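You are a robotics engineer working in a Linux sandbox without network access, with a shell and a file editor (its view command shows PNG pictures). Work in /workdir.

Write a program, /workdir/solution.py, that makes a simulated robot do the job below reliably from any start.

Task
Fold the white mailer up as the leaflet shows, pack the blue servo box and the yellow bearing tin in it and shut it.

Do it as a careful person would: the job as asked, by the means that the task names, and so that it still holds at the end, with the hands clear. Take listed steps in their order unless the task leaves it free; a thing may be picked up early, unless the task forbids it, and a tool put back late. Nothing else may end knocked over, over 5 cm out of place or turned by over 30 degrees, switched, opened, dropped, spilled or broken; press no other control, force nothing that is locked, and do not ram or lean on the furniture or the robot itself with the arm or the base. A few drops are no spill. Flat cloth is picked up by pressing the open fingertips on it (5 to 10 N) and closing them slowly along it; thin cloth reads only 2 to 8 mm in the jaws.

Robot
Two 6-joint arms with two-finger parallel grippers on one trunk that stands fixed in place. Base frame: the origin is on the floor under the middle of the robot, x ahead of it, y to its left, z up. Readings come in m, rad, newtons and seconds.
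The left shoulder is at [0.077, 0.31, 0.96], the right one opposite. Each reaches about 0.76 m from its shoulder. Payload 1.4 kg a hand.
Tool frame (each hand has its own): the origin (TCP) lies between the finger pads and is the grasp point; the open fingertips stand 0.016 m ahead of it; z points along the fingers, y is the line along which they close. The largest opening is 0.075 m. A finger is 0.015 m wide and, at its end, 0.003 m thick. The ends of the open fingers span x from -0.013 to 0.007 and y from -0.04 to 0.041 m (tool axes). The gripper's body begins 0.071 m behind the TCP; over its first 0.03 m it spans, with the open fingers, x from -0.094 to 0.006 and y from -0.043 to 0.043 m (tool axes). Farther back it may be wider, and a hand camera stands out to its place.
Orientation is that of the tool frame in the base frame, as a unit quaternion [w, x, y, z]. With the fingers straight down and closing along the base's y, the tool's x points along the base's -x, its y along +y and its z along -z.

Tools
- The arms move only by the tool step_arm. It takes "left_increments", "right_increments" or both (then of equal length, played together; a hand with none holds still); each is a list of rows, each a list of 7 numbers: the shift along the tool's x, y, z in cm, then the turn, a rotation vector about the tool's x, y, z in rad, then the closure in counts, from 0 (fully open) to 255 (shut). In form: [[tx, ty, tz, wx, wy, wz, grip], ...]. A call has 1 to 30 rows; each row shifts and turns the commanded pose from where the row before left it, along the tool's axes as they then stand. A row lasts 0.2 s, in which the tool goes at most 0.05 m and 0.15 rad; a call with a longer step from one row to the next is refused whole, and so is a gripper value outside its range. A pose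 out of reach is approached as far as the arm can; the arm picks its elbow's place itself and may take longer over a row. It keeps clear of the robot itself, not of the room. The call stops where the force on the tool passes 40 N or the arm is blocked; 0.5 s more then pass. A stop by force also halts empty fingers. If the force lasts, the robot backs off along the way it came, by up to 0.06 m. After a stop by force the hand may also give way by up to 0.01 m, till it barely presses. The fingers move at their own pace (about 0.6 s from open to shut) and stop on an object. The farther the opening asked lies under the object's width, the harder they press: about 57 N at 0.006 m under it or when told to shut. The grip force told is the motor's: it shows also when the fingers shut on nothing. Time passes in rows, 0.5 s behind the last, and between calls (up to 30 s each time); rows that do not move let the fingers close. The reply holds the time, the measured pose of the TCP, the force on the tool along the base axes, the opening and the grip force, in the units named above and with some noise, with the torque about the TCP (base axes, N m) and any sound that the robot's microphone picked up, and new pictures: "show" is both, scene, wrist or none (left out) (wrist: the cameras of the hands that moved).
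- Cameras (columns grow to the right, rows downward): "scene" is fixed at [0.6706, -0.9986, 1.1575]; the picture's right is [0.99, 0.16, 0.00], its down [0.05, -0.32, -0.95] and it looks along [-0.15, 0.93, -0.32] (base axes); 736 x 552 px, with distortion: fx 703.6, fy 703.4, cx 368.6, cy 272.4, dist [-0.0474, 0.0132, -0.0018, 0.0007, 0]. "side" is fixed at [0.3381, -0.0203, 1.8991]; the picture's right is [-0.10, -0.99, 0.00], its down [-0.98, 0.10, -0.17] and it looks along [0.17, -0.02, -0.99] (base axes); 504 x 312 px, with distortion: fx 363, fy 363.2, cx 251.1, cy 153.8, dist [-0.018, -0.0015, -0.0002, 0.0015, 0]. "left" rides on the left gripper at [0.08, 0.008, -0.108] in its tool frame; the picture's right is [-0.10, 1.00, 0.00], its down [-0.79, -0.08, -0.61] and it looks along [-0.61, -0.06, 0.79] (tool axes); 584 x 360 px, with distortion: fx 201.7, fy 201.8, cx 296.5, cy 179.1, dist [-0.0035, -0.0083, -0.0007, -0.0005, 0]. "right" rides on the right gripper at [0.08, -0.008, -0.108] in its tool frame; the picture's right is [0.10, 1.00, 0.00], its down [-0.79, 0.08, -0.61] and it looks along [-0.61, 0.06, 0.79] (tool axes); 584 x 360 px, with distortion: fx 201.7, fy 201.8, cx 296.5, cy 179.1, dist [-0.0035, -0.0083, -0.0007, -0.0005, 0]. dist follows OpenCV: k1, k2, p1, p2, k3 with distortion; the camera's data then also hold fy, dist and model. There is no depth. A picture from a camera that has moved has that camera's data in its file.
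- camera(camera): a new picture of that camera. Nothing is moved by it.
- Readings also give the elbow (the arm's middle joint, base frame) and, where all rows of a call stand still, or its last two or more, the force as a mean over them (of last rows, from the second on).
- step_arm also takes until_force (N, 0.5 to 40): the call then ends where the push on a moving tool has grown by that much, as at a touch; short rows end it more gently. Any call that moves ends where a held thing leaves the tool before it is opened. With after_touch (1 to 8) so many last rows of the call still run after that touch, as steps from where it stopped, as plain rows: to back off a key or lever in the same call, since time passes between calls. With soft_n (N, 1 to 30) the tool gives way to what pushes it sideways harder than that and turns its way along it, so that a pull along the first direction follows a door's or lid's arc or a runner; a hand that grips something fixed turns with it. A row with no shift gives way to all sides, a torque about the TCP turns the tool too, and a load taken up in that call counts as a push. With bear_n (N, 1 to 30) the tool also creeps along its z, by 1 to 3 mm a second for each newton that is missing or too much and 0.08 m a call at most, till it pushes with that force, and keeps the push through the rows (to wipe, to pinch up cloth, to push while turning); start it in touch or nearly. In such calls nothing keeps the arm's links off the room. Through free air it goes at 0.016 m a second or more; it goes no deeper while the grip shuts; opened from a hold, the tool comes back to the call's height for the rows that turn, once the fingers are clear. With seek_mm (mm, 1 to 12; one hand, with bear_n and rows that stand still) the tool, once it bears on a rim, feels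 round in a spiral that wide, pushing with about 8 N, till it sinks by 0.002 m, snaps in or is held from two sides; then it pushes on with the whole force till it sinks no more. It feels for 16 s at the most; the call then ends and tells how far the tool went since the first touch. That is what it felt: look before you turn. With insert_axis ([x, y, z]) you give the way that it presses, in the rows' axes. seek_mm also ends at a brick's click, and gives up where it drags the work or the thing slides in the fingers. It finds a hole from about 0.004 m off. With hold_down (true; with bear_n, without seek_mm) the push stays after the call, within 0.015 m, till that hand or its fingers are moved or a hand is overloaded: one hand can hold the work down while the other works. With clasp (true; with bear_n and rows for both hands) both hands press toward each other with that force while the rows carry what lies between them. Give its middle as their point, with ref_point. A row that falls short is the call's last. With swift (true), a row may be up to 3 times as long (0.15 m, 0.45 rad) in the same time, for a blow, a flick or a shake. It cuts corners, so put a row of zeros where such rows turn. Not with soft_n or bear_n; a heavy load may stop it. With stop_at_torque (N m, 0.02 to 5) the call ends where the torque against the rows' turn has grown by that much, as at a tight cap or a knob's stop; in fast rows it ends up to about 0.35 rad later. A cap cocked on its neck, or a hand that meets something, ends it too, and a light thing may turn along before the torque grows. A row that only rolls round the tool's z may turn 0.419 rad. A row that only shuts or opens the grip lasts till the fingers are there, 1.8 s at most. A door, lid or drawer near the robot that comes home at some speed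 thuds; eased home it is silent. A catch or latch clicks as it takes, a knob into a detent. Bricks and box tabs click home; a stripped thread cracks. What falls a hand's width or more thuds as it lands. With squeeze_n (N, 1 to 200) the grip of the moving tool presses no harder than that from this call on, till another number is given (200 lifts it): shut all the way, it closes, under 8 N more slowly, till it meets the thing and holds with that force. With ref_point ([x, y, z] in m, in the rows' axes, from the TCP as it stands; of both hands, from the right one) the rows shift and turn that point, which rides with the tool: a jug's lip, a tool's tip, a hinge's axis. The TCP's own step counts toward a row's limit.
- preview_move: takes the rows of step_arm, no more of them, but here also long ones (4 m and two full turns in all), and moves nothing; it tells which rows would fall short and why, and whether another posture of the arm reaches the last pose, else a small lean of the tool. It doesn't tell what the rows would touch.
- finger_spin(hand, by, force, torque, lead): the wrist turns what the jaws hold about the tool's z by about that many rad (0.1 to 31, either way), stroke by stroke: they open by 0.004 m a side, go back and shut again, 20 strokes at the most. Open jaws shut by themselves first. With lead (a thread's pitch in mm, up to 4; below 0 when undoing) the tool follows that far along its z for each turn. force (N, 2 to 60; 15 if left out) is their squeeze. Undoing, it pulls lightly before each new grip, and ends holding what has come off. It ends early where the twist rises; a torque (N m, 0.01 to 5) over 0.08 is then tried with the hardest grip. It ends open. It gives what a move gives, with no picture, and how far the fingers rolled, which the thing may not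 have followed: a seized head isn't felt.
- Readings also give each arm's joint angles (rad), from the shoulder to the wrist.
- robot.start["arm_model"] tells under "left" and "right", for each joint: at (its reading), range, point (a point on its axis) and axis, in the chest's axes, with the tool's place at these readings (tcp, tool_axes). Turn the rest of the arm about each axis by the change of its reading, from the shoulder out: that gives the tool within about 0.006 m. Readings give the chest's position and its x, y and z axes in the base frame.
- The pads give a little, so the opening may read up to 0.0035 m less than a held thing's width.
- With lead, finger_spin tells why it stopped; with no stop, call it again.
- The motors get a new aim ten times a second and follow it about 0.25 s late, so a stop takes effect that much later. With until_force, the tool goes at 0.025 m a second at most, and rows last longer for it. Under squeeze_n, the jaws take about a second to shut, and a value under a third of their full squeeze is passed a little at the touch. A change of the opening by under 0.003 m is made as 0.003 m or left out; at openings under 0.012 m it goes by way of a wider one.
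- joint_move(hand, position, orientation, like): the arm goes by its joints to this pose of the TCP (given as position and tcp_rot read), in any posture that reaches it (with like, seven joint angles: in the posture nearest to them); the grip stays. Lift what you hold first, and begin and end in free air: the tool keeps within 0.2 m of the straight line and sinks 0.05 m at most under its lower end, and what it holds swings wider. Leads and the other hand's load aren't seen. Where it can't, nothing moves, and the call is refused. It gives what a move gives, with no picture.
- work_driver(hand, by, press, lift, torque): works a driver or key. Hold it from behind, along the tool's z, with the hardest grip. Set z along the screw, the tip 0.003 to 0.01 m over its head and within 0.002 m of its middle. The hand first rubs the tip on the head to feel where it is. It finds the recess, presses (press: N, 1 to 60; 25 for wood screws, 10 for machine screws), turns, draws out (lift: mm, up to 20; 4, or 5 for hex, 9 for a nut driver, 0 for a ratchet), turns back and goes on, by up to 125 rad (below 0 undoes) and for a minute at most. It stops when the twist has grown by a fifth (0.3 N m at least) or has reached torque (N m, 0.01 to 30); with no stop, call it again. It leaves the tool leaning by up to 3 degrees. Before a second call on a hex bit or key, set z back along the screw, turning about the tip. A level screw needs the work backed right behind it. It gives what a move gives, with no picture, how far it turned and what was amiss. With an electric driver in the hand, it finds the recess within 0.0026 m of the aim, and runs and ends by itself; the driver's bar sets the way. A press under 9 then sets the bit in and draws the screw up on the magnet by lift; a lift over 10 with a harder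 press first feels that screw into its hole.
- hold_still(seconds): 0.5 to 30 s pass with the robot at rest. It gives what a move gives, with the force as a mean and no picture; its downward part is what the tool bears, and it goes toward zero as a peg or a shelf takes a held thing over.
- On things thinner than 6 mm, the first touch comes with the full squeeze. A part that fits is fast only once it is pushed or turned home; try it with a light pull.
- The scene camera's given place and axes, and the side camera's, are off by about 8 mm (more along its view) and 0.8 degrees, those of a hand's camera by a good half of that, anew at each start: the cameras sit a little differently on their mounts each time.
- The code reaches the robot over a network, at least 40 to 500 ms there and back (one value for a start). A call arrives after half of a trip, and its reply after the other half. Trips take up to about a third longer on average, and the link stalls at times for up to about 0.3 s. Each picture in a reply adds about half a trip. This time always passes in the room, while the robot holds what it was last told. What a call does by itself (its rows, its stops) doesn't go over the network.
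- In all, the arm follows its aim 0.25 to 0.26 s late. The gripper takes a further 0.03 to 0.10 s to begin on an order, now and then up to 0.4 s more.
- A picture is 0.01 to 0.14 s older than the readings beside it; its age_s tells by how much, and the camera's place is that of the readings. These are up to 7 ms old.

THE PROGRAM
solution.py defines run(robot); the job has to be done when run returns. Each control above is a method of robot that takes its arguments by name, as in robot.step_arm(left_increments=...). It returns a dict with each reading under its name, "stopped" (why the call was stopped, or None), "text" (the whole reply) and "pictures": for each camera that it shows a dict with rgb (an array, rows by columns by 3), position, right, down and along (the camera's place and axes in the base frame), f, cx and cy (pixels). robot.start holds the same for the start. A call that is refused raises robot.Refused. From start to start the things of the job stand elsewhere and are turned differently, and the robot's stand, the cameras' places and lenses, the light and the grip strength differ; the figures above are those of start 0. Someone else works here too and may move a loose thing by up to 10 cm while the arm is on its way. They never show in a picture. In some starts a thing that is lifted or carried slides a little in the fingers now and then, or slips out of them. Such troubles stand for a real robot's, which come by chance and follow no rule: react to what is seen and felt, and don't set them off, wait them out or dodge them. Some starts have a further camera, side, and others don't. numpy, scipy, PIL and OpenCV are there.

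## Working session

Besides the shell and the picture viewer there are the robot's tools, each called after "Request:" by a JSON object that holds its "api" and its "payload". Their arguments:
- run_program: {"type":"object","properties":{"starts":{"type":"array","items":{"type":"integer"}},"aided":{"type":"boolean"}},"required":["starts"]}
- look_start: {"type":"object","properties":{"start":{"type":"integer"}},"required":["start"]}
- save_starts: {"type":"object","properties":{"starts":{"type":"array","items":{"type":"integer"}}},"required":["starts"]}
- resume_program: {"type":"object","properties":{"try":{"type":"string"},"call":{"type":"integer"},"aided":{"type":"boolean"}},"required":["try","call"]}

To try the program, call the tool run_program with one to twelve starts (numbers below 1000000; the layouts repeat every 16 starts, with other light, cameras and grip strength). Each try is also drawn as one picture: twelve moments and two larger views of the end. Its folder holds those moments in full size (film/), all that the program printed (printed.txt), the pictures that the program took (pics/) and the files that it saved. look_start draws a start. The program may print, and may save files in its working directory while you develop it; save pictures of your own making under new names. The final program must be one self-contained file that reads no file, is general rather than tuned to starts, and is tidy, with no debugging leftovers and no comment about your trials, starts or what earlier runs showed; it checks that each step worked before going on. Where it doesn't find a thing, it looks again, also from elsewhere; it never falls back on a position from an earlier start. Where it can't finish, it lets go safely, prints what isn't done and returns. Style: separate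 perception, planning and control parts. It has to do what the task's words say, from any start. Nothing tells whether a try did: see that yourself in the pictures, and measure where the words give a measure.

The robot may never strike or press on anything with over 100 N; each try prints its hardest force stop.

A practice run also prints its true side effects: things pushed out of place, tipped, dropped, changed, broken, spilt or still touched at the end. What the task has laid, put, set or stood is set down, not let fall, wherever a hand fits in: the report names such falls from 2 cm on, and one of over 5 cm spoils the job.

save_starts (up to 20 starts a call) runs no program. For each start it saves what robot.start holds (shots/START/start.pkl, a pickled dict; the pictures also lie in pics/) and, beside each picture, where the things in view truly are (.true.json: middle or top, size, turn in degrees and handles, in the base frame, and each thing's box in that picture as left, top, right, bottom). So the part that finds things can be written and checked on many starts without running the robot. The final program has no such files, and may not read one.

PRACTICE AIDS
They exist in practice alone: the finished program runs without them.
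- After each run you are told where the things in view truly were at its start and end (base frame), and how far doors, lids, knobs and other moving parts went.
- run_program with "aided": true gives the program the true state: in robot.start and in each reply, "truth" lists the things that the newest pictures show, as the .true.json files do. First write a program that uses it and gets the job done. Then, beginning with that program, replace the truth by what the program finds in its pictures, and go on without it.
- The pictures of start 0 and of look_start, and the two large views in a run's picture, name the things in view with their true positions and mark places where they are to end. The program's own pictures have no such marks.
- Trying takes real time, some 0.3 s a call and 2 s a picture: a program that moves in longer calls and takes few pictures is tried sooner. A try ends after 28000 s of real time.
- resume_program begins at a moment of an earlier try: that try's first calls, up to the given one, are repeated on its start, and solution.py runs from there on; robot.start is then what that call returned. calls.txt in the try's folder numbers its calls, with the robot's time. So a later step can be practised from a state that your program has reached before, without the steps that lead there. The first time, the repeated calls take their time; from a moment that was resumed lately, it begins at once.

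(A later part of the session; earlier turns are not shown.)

```bash
cd /workdir; cat src/10_geometry.py src/20_arm.py src/30_mailer.py
```

```text
import cv2
import numpy as np
from scipy.ndimage import gaussian_filter, map_coordinates
from scipy.optimize import least_squares
from scipy.spatial.transform import Rotation

# ======================================================================================
# Geometry
# ======================================================================================

rad, deg = np.radians, np.degrees
HANDS = ("left", "right")
SIDE = {"left": -1, "right": 1}
OTHER = {"left": "right", "right": "left"}
TABLE_Z = 0.74


class Unfinished(Exception):
    """The job cannot go on; the message says what is not done."""


def mm(*values):
    return np.array(values, float) / 1000


def unit(v):
    v = np.asarray(v, float)
    return v / np.linalg.norm(v)


def wrap(angle):
    return (angle + np.pi) % (2 * np.pi) - np.pi


def rot_x(a):
    c, s = np.cos(a), np.sin(a)
    return np.array([[1, 0, 0], [0, c, -s], [0, s, c]])


def rot_y(a):
    c, s = np.cos(a), np.sin(a)
    return np.array([[c, 0, s], [0, 1, 0], [-s, 0, c]])


def rot_z(a):
    c, s = np.cos(a), np.sin(a)
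    return np.array([[c, -s, 0], [s, c, 0], [0, 0, 1]])


def rot_exp(w):
    return cv2.Rodrigues(np.array(w, float))[0]


def rot_log(R):
    return Rotation.from_matrix(R).as_rotvec()


def pose(p=(0, 0, 0), R=None):
    """A 4 x 4 rigid transform."""
    T = np.eye(4)
    T[:3, 3] = p
    if R is not None:
        T[:3, :3] = R
    return T


def nudge(v):
    """The small transform given by a shift and a rotation vector."""
    return pose(v[:3], rot_exp(v[3:]))


def inverse(T):
    return pose(-T[:3, :3].T @ T[:3, 3], T[:3, :3].T)


def apply(T, points):
    return np.asarray(points) @ T[:3, :3].T + T[:3, 3]


def on_table(x, y, yaw):
    return pose((x, y, TABLE_Z), rot_z(yaw))


def yaw_of(T):
    return np.arctan2(T[1, 0], T[0, 0])


def gap(A, B):
    """Distance and angle between two poses."""
    return np.linalg.norm(A[:3, 3] - B[:3, 3]), np.linalg.norm(rot_log(A[:3, :3].T @ B[:3, :3]))


def blend(A, B, t):
    turn = rot_exp(t * rot_log(A[:3, :3].T @ B[:3, :3]))
    return pose(A[:3, 3] + t * (B[:3, 3] - A[:3, 3]), A[:3, :3] @ turn)


def attitude(fingers, camera_side):
    """Tool axes from the way the fingers point and the side that the camera is on."""
    z = unit(fingers)
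    x = unit(np.asarray(camera_side, float) - z * (z @ camera_side))
    return np.column_stack([x, np.cross(z, x), z])


# ======================================================================================
# Arm model
# ======================================================================================

DOWN = np.diag([-1.0, 1.0, -1.0])
JOINT_LOW = np.array([-2.583, -1.536, 0.39, -1.536, 0.035, -2.059])
JOINT_HIGH = np.array([3.019, 2.059, 3.054, 1.536, 3.107, 2.059])
JOINT_STIFFNESS = np.array([80.0, 80.0, 80.0, 10.0, 10.0, 10.0])
JOINT_FLEX = np.array([0.002, 0.002, 0.001, 0.008, 0.01, 0.008])
JOINT_FRICTION = rad(np.array([0.25, 0.65, 0.45, 0.4, 0.35, 0.35]))
UPPER_ARM, FOREARM, FOREARM_BEND = 0.264, np.hypot(0.245, 0.06), np.arctan2(0.06, 0.245)
WRIST_LINK = 0.074
WRIST_TO_TCP = mm(44, 0, 166.3)
TIP = mm(0, 0, 16)
OPENING = 0.075


def arm_root(hand):
    return np.array([0.06, -0.3 * SIDE[hand], 0.96])


def arm_chain(hand, q):
    """The TCP's pose, and a point on and the direction of each joint's axis."""
    s, root = SIDE[hand], arm_root(hand)
    R1 = rot_z(s * q[0])
    shoulder = root + 0.02 * R1[:, 0]
    elbow = shoulder + UPPER_ARM * (R1 @ rot_y(q[1]))[:, 2]
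    wrist = elbow + FOREARM * (R1 @ rot_y(q[1] + q[2] - FOREARM_BEND))[:, 2]
    R4 = R1 @ rot_y(q[1] + q[2] + q[3] - np.pi)
    centre = wrist - WRIST_LINK * R4[:, 2]
    R5 = R4 @ rot_x(-s * (q[4] - np.pi / 2))
    R = R5 @ rot_z(-s * q[5]) @ DOWN
    points = np.array([root, shoulder, elbow, wrist, centre, centre])
    axes = np.array([[0, 0, s], R1[:, 1], R1[:, 1], R1[:, 1], -s * R4[:, 0], -s * R5[:, 2]])
    return pose(centre + R @ WRIST_TO_TCP, R), points, axes


def forward(hand, q):
    return arm_chain(hand, q)[0]


def backward(hand, T):
    """Joint angles for a pose of the TCP; beyond reach the arm is stretched toward it."""
    s = SIDE[hand]
    centre = T[:3, 3] - T[:3, :3] @ WRIST_TO_TCP - arm_root(hand)
    swing = np.arctan2(centre[1], centre[0])
    M = rot_z(-swing) @ T[:3, :3] @ DOWN
    pitch, roll = np.arctan2(M[0, 2], M[2, 2]), np.arctan2(M[1, 0], M[1, 1])
    lean = -np.arcsin(np.clip(M[1, 2], -1, 1))
    r = np.hypot(centre[0], centre[1]) - 0.02 + WRIST_LINK * np.sin(pitch)
    z = centre[2] + WRIST_LINK * np.cos(pitch)
    cosine = (r * r + z * z - UPPER_ARM**2 - FOREARM**2) / (2 * UPPER_ARM * FOREARM)
    bend = np.arccos(np.clip(cosine, -1, 1))
    q2 = np.arctan2(r, z) - np.arctan2(FOREARM * np.sin(bend), UPPER_ARM + FOREARM * np.cos(bend))
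    q3 = bend + FOREARM_BEND
    return np.array([s * swing, q2, q3, pitch + np.pi - q2 - q3, np.pi / 2 - s * lean, -s * roll])


def joint_room(q):
    """The least distance of any joint from its end."""
    return min((q - JOINT_LOW).min(), (JOINT_HIGH - q).min())


def joint_load(hand, q, force):
    """The joint torques that exert a force with the fingertips."""
    tool, points, axes = arm_chain(hand, q)
    return np.cross(axes, apply(tool, TIP) - points) @ force


def weight_load(hand, q):
    """The joint torques from the arm's own weight."""
    T, points, axes = arm_chain(hand, q)
    masses = np.array([1.47, 0.98, 0.47, 0.4, 0.6])
    centres = np.array([(points[1] + points[2]) / 2, (points[2] + points[3]) / 2,
                        0.3 * points[3] + 0.7 * points[4],
                        points[4] + 0.03 * T[:3, 2], points[4] + 0.09 * T[:3, 2]])
    borne = np.arange(1, 6)[None, :] >= np.arange(6)[:, None]
    moment = ((centres[None] - points[:, None]) * (borne * masses)[..., None]).sum(1)
    return 9.81 * (axes[:, 1] * moment[:, 0] - axes[:, 0] * moment[:, 1])


class ArmModel:
    """Where a hand and its camera truly are for given motor readings.

    The errors are rows of six: joint offsets, sag per newton metre, gain, the play in
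    the gears, the place of the arm's root, and the camera's seat on the hand.
    """

    SPREAD = np.array([[0.03] * 6,
                       [0.001, 0.002, 0.002, 0.015, 0.015, 0.001],
                       [0.006] * 6,
                       [0.002, 0.001, 0.001, 0.001, 0.001, 0.001],
                       [0.004] * 3 + [0.004] * 3,
                       [0.007] * 3 + [0.008] * 3])
    MIDDLE = np.array([0.6, 1.0, 1.3, 0.9, np.pi / 2, 0.0])

    def __init__(self, hand, seat):
        self.hand, self.seat = hand, seat
        self.errors = np.zeros((6, 6))

    def _joint_error(self, q, heading, load=None):
        offset, sag, gain, play = self.errors[:4]
        load = weight_load(self.hand, q) if load is None else load
        return offset + sag * load + gain * (q - self.MIDDLE) + play * heading

    def _root(self):
        root = pose(arm_root(self.hand))
        return root @ nudge(self.errors[4]) @ inverse(root)

    def tool(self, q, heading=0.0, load=None):
        return self._root() @ forward(self.hand, q + self._joint_error(q, heading, load))

    def camera_in_tool(self):
        return pose(self.errors[5, :3]) @ self.seat @ pose(R=rot_exp(self.errors[5, 3:]))

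    def joints(self, T, heading=0.0):
        """The motor readings at which the TCP truly has this pose."""
        wanted = backward(self.hand, inverse(self._root()) @ T)
        q = wanted - self.errors[0]
        return wanted - self._joint_error(q, heading)

    def reaches(self, T, room=0.03):
        return joint_room(self.joints(T)) > room


# ======================================================================================
# The mailer: its die line in mm, from the middle of the floor, x right, y toward the lid
# ======================================================================================

BOARD = 0.003


def mirrored(outline):
    return [(-x, y) for x, y in outline[::-1]]


def both_halves(half):
    return list(half) + mirrored(half)


def flipped(outline):
    return [(x, -y) for x, y in outline[::-1]]


EAR = [(95, 60.3), (144.7, 60.3), (147.9, 63.5), (147.9, 98.7), (124, 112.3), (95, 114.6)]
WING = [(87.3, 118.7), (101, 122), (112.2, 130.3), (124.7, 143.9), (137.8, 165.2),
        (137.8, 202.2), (87.3, 219.6)]
TUCK = [(83.4, 225.3), (83.4, 258.5), (80.8, 267.5), (73.3, 275.2), (63.5, 277.8)]
NOTCH = [(0, -106), (7.5, -108.5), (11.5, -116.8)]

# name: (parent, a point on the crease, the crease's direction, outline anticlockwise)
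PANELS = {
    "floor": (None, None, None, both_halves([(98.3, -56.5), (98.3, 56.5)])),
    "front wall": ("floor", (0, -56.5), (-1, 0),
                   mirrored(NOTCH[1:]) + NOTCH + [(95, -116.8), (95, -56.5), (-95, -56.5),
                                                  (-95, -116.8)]),
    "back wall": ("floor", (0, 56.5), (1, 0), both_halves([(95, 56.5), (95, 115.5)])),
    "lid": ("back wall", (0, 115.5), (1, 0), both_halves([(87.3, 115.5), (87.3, 225.3)])),
    "tuck flap": ("lid", (0, 225.3), (1, 0), both_halves(TUCK)),
}
for _hand, _s in SIDE.items():
    for _name, _parent, _crease, _outline in (
        ("front ear", "front wall", 95, flipped(EAR)),
        ("back ear", "back wall", 95, EAR),
        ("lid wing", "lid", 87.3, WING),
        ("outer wall", "floor", 98.3, [(98.3, -58.3), (157.3, -58.3), (157.3, 58.3), (98.3, 58.3)]),
        ("wall top", f"{_hand} outer wall", 157.3,
         [(157.3, -54.4), (164.2, -54.4), (164.2, 54.4), (157.3, 54.4)]),
        ("inner wall", f"{_hand} wall top", 164.2,
         [(164.2, -54.4), (222.8, -51.6), (222.8, 51.6), (164.2, 54.4)]),
    ):
        PANELS[f"{_hand} {_name}"] = (_parent, (_s * _crease, 0), (0, -_s),
                                      _outline if _s > 0 else mirrored(_outline))
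CREASES = [name for name in PANELS if name != "floor"]


def panel_poses(angles):
    """For each panel the transform from the flat blank to its folded place."""
    poses = {"floor": np.eye(4)}
    for name in CREASES:
        parent, point, direction, _ = PANELS[name]
        hinge = np.append(mm(*point), BOARD / 2)
        R = rot_exp(np.append(direction, 0) * angles.get(name, 0.0))
        poses[name] = poses[parent] @ pose(hinge - R @ hinge, R)
    return poses


def blank_mask(x, y):
    """Which of these places (m) the flat blank covers."""
    image = np.zeros((1200, 1200), np.uint8)
    for *_, outline in PANELS.values():
        cv2.fillPoly(image, [np.round(np.array(outline) * 2 + 600).astype(np.int32)], 1)
    return map_coordinates(image, [y * 2000 + 600, x * 2000 + 600], order=0) > 0


def blank_rim(step=4.0):
    """Points on the outer rim of the flat blank's upper face, and their outward normals."""
    points, normals = [], []
    for *_, outline in PANELS.values():
        for a, b in zip(np.array(outline), np.roll(outline, -1, 0)):
            length = np.linalg.norm(b - a)
            count = int(length / step) if length > 9 else 0
            for t in (np.arange(count) + 0.5) / max(count, 1):
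                points.append((a + t * (b - a)) / 1000)
                normals.append([(b[1] - a[1]) / length, (a[0] - b[0]) / length])
    points, normals = np.array(points), np.array(normals)
    outside = ~blank_mask(*(points + 0.005 * normals).T)
    at_tab = (abs(points[:, 0]) > 0.22) & (abs(abs(points[:, 1]) - 0.03) < 0.014)
    keep = outside & ~at_tab
    return (np.column_stack([points[keep], np.full(keep.sum(), BOARD)]),
            np.column_stack([normals[keep], np.zeros(keep.sum())]))




def crease_frame(name, angles=None):
    """A frame on a crease, in its parent's under side: x along it, y out over the unfolded flap."""
    parent, point, direction, _ = PANELS[name]
    frame = pose(mm(*point, 0), rot_z(np.arctan2(direction[1], direction[0])))
    return panel_poses(angles or {})[parent] @ frame
```

```bash
cd /workdir; cat src/50_planning.py src/60_control.py src/70_survey.py
```

```text
# ======================================================================================
# Planning
# ======================================================================================

class Way:
    """A point on a hand's way: its true pose, opening (m) and the push (N) it is to give.

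    The step is the longest row (m) on the leg that leads there; rest is rows spent there.
    """

    def __init__(self, tool, opening=None, push=(0, 0, 0), step=0.03, rest=0):
        self.tool, self.opening, self.push = tool, opening, np.asarray(push, float)
        self.step, self.rest = step, rest


UP = np.array([0.0, 0.0, 1.0])
HAND_CORNERS = np.array([mm(x, y, z) for xs, ys, zs in (((105,), (-20, 20), (-96, -129)),
                                                        ((-94, 8), (-48, 48), (-54, -84)),
                                                        ((-74, -14), (-28, 28), (-120, -160, -200)))
                         for x in xs for y in ys for z in zs])
SHELF_X, SHELF_Z = 0.16, 0.905


def leaning(bearing, lean, roll=0):
    """Tool axes with the fingers leaning toward a bearing; unrolled, the camera trails (degrees)."""
    return rot_z(rad(bearing)) @ rot_y(-rad(lean)) @ DOWN @ rot_z(rad(roll))


def tip_at(point, R):
    """The tool's pose with the middle of the fingertips at a point."""
    return pose(point - R @ TIP, R)


def tip_drop(R, opening=0.0):
    """How far the fingertips' lowest corner lies under their middle."""
    return 0.0063 * abs(R[2, 0]) + (0.004 + opening / 2) * abs(R[2, 1])


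def ease(arm, tools):
    """How freely an arm takes these poses: from 1 on, clear of its joints' ends and the trunk."""
    worst = np.inf
    for tool in tools:
        tool = getattr(tool, "tool", tool)
        corners = apply(tool, HAND_CORNERS)
        body = np.maximum(corners[:, 0] - SHELF_X, corners[:, 2] - SHELF_Z).min()
        worst = min(worst, joint_room(arm.joints(tool)) / 0.08, body / 0.025)
        if worst < 0:
            break
    return worst


def first_free(arm, plans):
    """The first of these ways that the arm takes freely, else the freest; and its ease."""
    best = (None, -np.inf)
    for plan in plans:
        score = ease(arm, plan)
        if score > best[1]:
            best = (plan, score)
        if score >= 1:
            break
    return best


# Nooks in the flat blank's rim: a fingertip's place in them, the way out, how well they hold it.
NOOKS = [(mm(side * x, y, 0), unit([side * out_x, out_y, 0]), cone) for side in (1, -1)
         for x, y, out_x, out_y, cone in ((154, 63, 1, 1, 70), (154, -63, 1, -1, 70),
                                          (110, 121, 1, 0.3, 65), (90, 227, 1, 0.8, 60))]
NOOKS.append((mm(0, -116, 0), unit([0, -1, 0]), 38))
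CAGES = [(a, b) for a in NOOKS for b in NOOKS if a is not b
         and unit(a[0] - b[0]) @ a[1] > np.cos(rad(a[2])) and unit(b[0] - a[0]) @ b[1] > np.cos(rad(b[2]))]


def cage_way(start, end, nook, opposite, R):
    """A fingertip goes down into a nook of the blank, takes it along and leaves it."""
    blanks = [blend(start, end, t) for t in np.linspace(0, 1, 7)]
    spots = np.array([apply(T, nook[0]) for T in blanks]) + UP * tip_drop(R)
    inward = np.array([T[:3, :3] @ unit(opposite[0] - nook[0]) for T in blanks])
    onward = np.gradient(spots, axis=0)
    onward /= np.linalg.norm(onward, axis=1)[:, None] + 0.002
    beside = spots[0] + 0.015 * start[:3, :3] @ nook[1]
    leave = 0.007 * end[:3, :3] @ nook[1]

    def at(spot, push=(0, 0, 0), **pace):
        return Way(tip_at(spot, R), 0, push, **pace)

    return [at(beside + 0.06 * UP), at(beside + 0.025 * UP), at(beside, -2 * UP, step=0.008, rest=1),
            at(spots[0], 2.6 * inward[0] - 2 * UP, step=0.006, rest=1),
            *[at(spots[k], inward[k] + 1.6 * onward[k] - 2 * UP, step=0.012) for k in range(7)],
            at(spots[-1], inward[-1] - 2 * UP, rest=1),
            at(spots[-1] + leave + 0.002 * UP, step=0.004),
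            at(spots[-1] + 2 * leave + 0.06 * UP, step=0.02)]


def plan_slide(arms, blank, goal, table_edge):
    """Ways for both hands that slide the blank as far toward a goal as one stroke can."""
    turn = gap(blank, goal)[1]
    for part in np.array([1, 0.7, 0.5, 0.3, 0.15]) * min(1, rad(65) / (turn + 1e-9)):
        end, choices = blend(blank, goal, part), []
        for cage in CAGES:
            spots = np.array([apply(blend(blank, end, t), [nook[0] for nook in cage]) for t in (0, 0.5, 1)])
            if spots[..., 0].min() < table_edge + 0.022 or (spots[:, 0, 1] - spots[:, 1, 1]).min() < 0.14:
                continue
            ways, cost = {}, sum(70 - nook[2] for nook in cage) / 200 + 0.05 * unit(cage[0][1] + cage[1][1] + UP)[1]**2
            for hand, nook, opposite, spot in zip(HANDS, cage, cage[::-1], spots[1]):
                bearing = deg(np.arctan2(*(spot - arm_root(hand))[1::-1]))
                ways[hand], score = first_free(arms[hand], (
                    cage_way(blank, end, nook, opposite, leaning(bearing, lean, roll * SIDE[hand]))
                    for lean in (0, 7, 14, 20) for roll in (0, 45, -45, 80, -80)))
                cost += 1 + ways[hand][0].tool[2, 2] if score >= 1 else np.inf
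            choices.append((cost, ways))
        if choices and min(cost for cost, _ in choices) < np.inf:
            return min(choices, key=lambda choice: choice[0])[1], end
    raise Unfinished("the blank lies where the hands cannot slide it")


def pinch_way(crease, along, width, tilt, flip, turns=(16, 32), press=13, behind=0.006):
    """One finger holds the blank down behind a crease while the other takes the flap's edge up."""
    opening = min(width + behind + 0.008, OPENING)
    R = rot_x(rad(-2.5)) @ rot_y(rad(tilt)) @ rot_z(np.pi * flip) @ DOWN
    down = tip_at(np.array([along, opening / 2 - behind, BOARD / 2 + 0.0063 * abs(R[2, 0])]), R)
    pivot = np.array([0, -behind - 0.004, BOARD])

    def at(height, turn, jaws, force, **pace):
        turned = pose(pivot + UP * height) @ pose(R=rot_x(rad(turn))) @ pose(-pivot)
        return Way(crease @ turned @ down, jaws, -force * UP, **pace)

    shut = width - 0.015
    return [at(0.06, 0, opening, 0), at(0.025, 0, opening, 0), at(0, 0, opening, 1, step=0.008),
            at(0, 0, opening, press, rest=1), at(0, 0, shut, press, rest=4),
            *[at(0, turn, shut, press, step=0.02) for turn in turns],
            at(0, turns[-1], OPENING, 4, rest=2), at(0.05, turns[-1], OPENING, 0)]


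def hold_way(box, spot, R, press=12):
    """A shut hand comes down on a flat panel and presses it to the table; and its way back."""
    R = box[:3, :3] @ R
    point = apply(box, mm(*spot, 3)) + UP * tip_drop(R)

    def at(height, force=0, **pace):
        return Way(tip_at(point + height * UP, R), 0, -force * UP, **pace)

    return ([at(0.08), at(0.025), at(0, 1, step=0.008), at(0, press, rest=1)],
            [at(0, 1), at(0.012, step=0.008), at(0.08)])


def round_crease(crease, along, radius, angle, behind):
    """A point behind a flap that stands at an angle (mm, degrees)."""
    return apply(crease, mm(along, 0, 1.5) + rot_x(rad(angle)) @ mm(0, radius, -behind))


# ======================================================================================
# Control
# ======================================================================================

def read_pose(reply, hand):
    w, x, y, z = reply[f"{hand}_tcp_rot"]
    return pose(reply[f"{hand}_position"], Rotation.from_quat([x, y, z, w]).as_matrix())


class Hands:
    """Moves both hands in true poses, making up for the joints' errors and friction."""

    ROWS_PER_CALL = 30

    def __init__(self, robot):
        self.robot, self.reply = robot, robot.start
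        self.cameras = list(robot.start["pictures"])
        self.arms, self.command, self.goal, self.aim, self.heading = {}, {}, {}, {}, {}
        for hand in HANDS:
            tool = read_pose(self.reply, hand)
            seat = inverse(tool) @ View(robot.start["pictures"][hand]).pose
            self.arms[hand] = ArmModel(hand, seat)
            self.command[hand] = tool
            self.goal[hand] = Way(tool, self.reply[f"{hand}_gripper_width"])
            self.aim[hand], self.heading[hand] = self.joints(hand), np.zeros(6)
        self.friction = {hand: JOINT_FRICTION.copy() for hand in HANDS}
        self.fixed = {}

    def joints(self, hand):
        return backward(hand, read_pose(self.reply, hand))

    def tool(self, hand):
        """Where the hand truly is."""
        q = self.joints(hand)
        flex = JOINT_FLEX * joint_load(hand, q, self.goal[hand].push)
        return self.arms[hand].tool(q - flex, self.heading[hand])

    def width(self, hand):
        return self.reply[f"{hand}_gripper_width"]

    def recalibrated(self):
        """Restate the hands' goals after their models have changed."""
        for hand in HANDS:
            self.goal[hand].tool = self.arms[hand].tool(self.aim[hand], self.heading[hand])

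    def look(self, camera):
        view = View(self.robot.camera(camera=camera)["pictures"][camera])
        if camera in HANDS:
            view.pose = self.tool(camera) @ self.arms[camera].camera_in_tool()
        elif camera in self.fixed:
            view.pose = self.fixed[camera]
        return view

    def _rows(self, hand, way):
        """The increments that take the command to one point of a way."""
        arm = self.arms[hand]
        q = arm.joints(way.tool, self.heading[hand])
        if joint_room(q) < -0.02:
            raise Unfinished(f"the {hand} hand cannot reach {np.round(way.tool[:3, 3], 3)}")
        self.heading[hand] = np.clip(self.heading[hand] + (q - self.aim[hand]) / 0.002, -1, 1)
        self.aim[hand], self.goal[hand] = q, way
        lead = self.friction[hand] * self.heading[hand]
        lead += joint_load(hand, q, way.push) * (1 / JOINT_STIFFNESS + JOINT_FLEX)
        return self._row_to(hand, q + lead)

    def _row_to(self, hand, q):
        target = forward(hand, np.clip(q, JOINT_LOW + 0.003, JOINT_HIGH - 0.003))
        step = inverse(self.command[hand]) @ target
        shift, turn = step[:3, 3], rot_log(step[:3, :3])
        part = min(1, 0.048 / (np.linalg.norm(shift) + 1e-9), 0.145 / (np.linalg.norm(turn) + 1e-9))
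        self.command[hand] = self.command[hand] @ nudge(part * np.concatenate([shift, turn]))
        closure = int(round(255 * np.clip(1 - self.goal[hand].opening / OPENING, 0, 1)))
        return [*map(float, 100 * part * shift), *map(float, part * turn), closure]

    def _send(self, rows, **options):
        self.reply = self.robot.step_arm(**{f"{h}_increments": r for h, r in rows.items()}, **options)
        if self.reply["stopped"] or "out of reach" in self.reply["text"]:
            for hand in HANDS if self.reply["stopped"] else rows:
                self.command[hand] = read_pose(self.reply, hand)
                self.aim[hand], self.heading[hand] = self.joints(hand), np.zeros(6)
                self.goal[hand] = Way(self.tool(hand), self.goal[hand].opening)
            return False
        return True

    def move(self, ways, **options):
        """Take the hands along their ways together; false if the robot stopped short.

        ways: {hand: a pose, a Way or a list of them}.
        """
        ways = {h: [w if isinstance(w, Way) else Way(w) for w in (v if isinstance(v, list) else [v])]
                for h, v in ways.items()}
        dense = {hand: [self.goal[hand]] for hand in ways}
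        for k in range(max(map(len, ways.values()))):
            legs = {h: (dense[h][-1], v[k] if k < len(v) else dense[h][-1]) for h, v in ways.items()}
            count = max(self._row_count(*leg) for leg in legs.values())
            parts = [*(np.arange(1, count + 1) / count)] + [1] * max(b.rest for _, b in legs.values())
            for hand, (a, b) in legs.items():
                opening = a.opening if b.opening is None else b.opening
                dense[hand] += [Way(blend(a.tool, b.tool, t), opening, a.push + t * (b.push - a.push))
                                for t in parts]
        dense = {hand: way[1:] for hand, way in dense.items()}
        for hand, way in dense.items():
            for point in way:
                if not self.arms[hand].reaches(point.tool, -0.02):
                    raise Unfinished(f"the {hand} hand cannot reach {np.round(point.tool[:3, 3], 3)}")
        for first in range(0, len(next(iter(dense.values()))), self.ROWS_PER_CALL):
            rows = {hand: [self._rows(hand, point) for point in way[first:first + self.ROWS_PER_CALL]]
                    for hand, way in dense.items()}
            if not self._send(rows, **options):
                return False
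        return True

    @staticmethod
    def _row_count(a, b):
        shift, turn = gap(a.tool, b.tool)
        rows = max(shift / b.step, turn / min(0.11, 6 * b.step), np.linalg.norm(b.push - a.push) / 6)
        return max(1, int(np.ceil(rows - 1e-6)))


def park_pose(hand):
    return pose((0.25, -0.40 * SIDE[hand], 0.96), DOWN)


def survey_poses(hand, blank, count, start):
    """Varied poses from which a hand's camera sees the blank, each reachable from the last."""
    chance = np.random.default_rng(0)
    middle = apply(blank, mm(0, 30, 0))
    poses, last = [], start
    for _ in range(20000):
        p = middle + [chance.uniform(-0.13, 0.08), chance.uniform(-0.13, 0.13), chance.uniform(0.06, 0.16)]
        bearing = np.arctan2(*(p - arm_root(hand))[1::-1])
        lean, swing = chance.uniform(-45, 20), chance.uniform(-45, 45)
        roll = chance.uniform(20, 95) * (-1)**len(poses)
        tool = pose(p, rot_z(bearing) @ rot_y(rad(lean)) @ rot_x(rad(swing)) @ rot_z(rad(roll)) @ DOWN)
        eye, sight = apply(tool, mm(80, 0, -108)), tool[:3, :3] @ [-0.45, 0, 0.89]
        spot = eye + sight * (TABLE_Z - eye[2]) / min(sight[2], -0.1)
        low = apply(tool, [mm(-95, -70, -55), mm(-95, 70, -55), mm(100, 0, -110)])[:, 2].min()
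        if sight[2] > -0.7 or np.linalg.norm(spot - middle) > 0.08 or low < TABLE_Z + 0.06 or p[0] > 0.52:
            continue
        if all(joint_room(backward(hand, blend(last, tool, t))) > 0.08 for t in np.linspace(0.1, 1, 10)):
            poses.append(tool)
            last = tool
            if len(poses) == count:
                break
    return poses


def survey(hands):
    """Find the flat blank and learn from it where hands and cameras truly are."""
    hands.move({hand: Way(park_pose(hand), OPENING) for hand in HANDS})
    fixed = {name: hands.look(name) for name in hands.cameras if name not in HANDS}
    blank, _ = search_blank(fixed.values())
    records, fingertips = [], {}
    for hand in HANDS:
        views, lags = [], []
        hover = pose((0.33, -0.2 * SIDE[hand], 0.9), DOWN)
        hands.move({hand: hover})
        for tool in survey_poses(hand, blank, 8, hover):
            hands.move({hand: Way(tool, rest=1)})
            view = hands.look(hand)
            seen = Sighting(view, search_blank([view], blank)[0])
            views.append(view)
            if seen.count:
                records.append((hand, hands.joints(hand), hands.heading[hand].copy(), seen, 0))
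            lags.append((backward(hand, hands.command[hand]) - hands.joints(hand)) * hands.heading[hand])
        hands.friction[hand] = (np.median(lags, 0) + JOINT_FRICTION) / 2
        note("friction", hand, np.round(deg(np.median(lags, 0)), 2), np.round(deg(np.std(lags, 0)), 2))
        fingertips[hand] = (views[0], find_fingertips(views, hands.arms[hand].seat))
        hands.move({hand: [hover, park_pose(hand)]})
    (blank,), misfits = calibrate(hands.arms, records, fingertips, [blank])
    note("misfits", np.round(misfits, 1))
    hands.recalibrated()
    for name, view in fixed.items():
        seen = Sighting(view, search_blank([view])[0])
        if seen.count:
            hands.fixed[name] = blank @ seen.camera
    return blank
```

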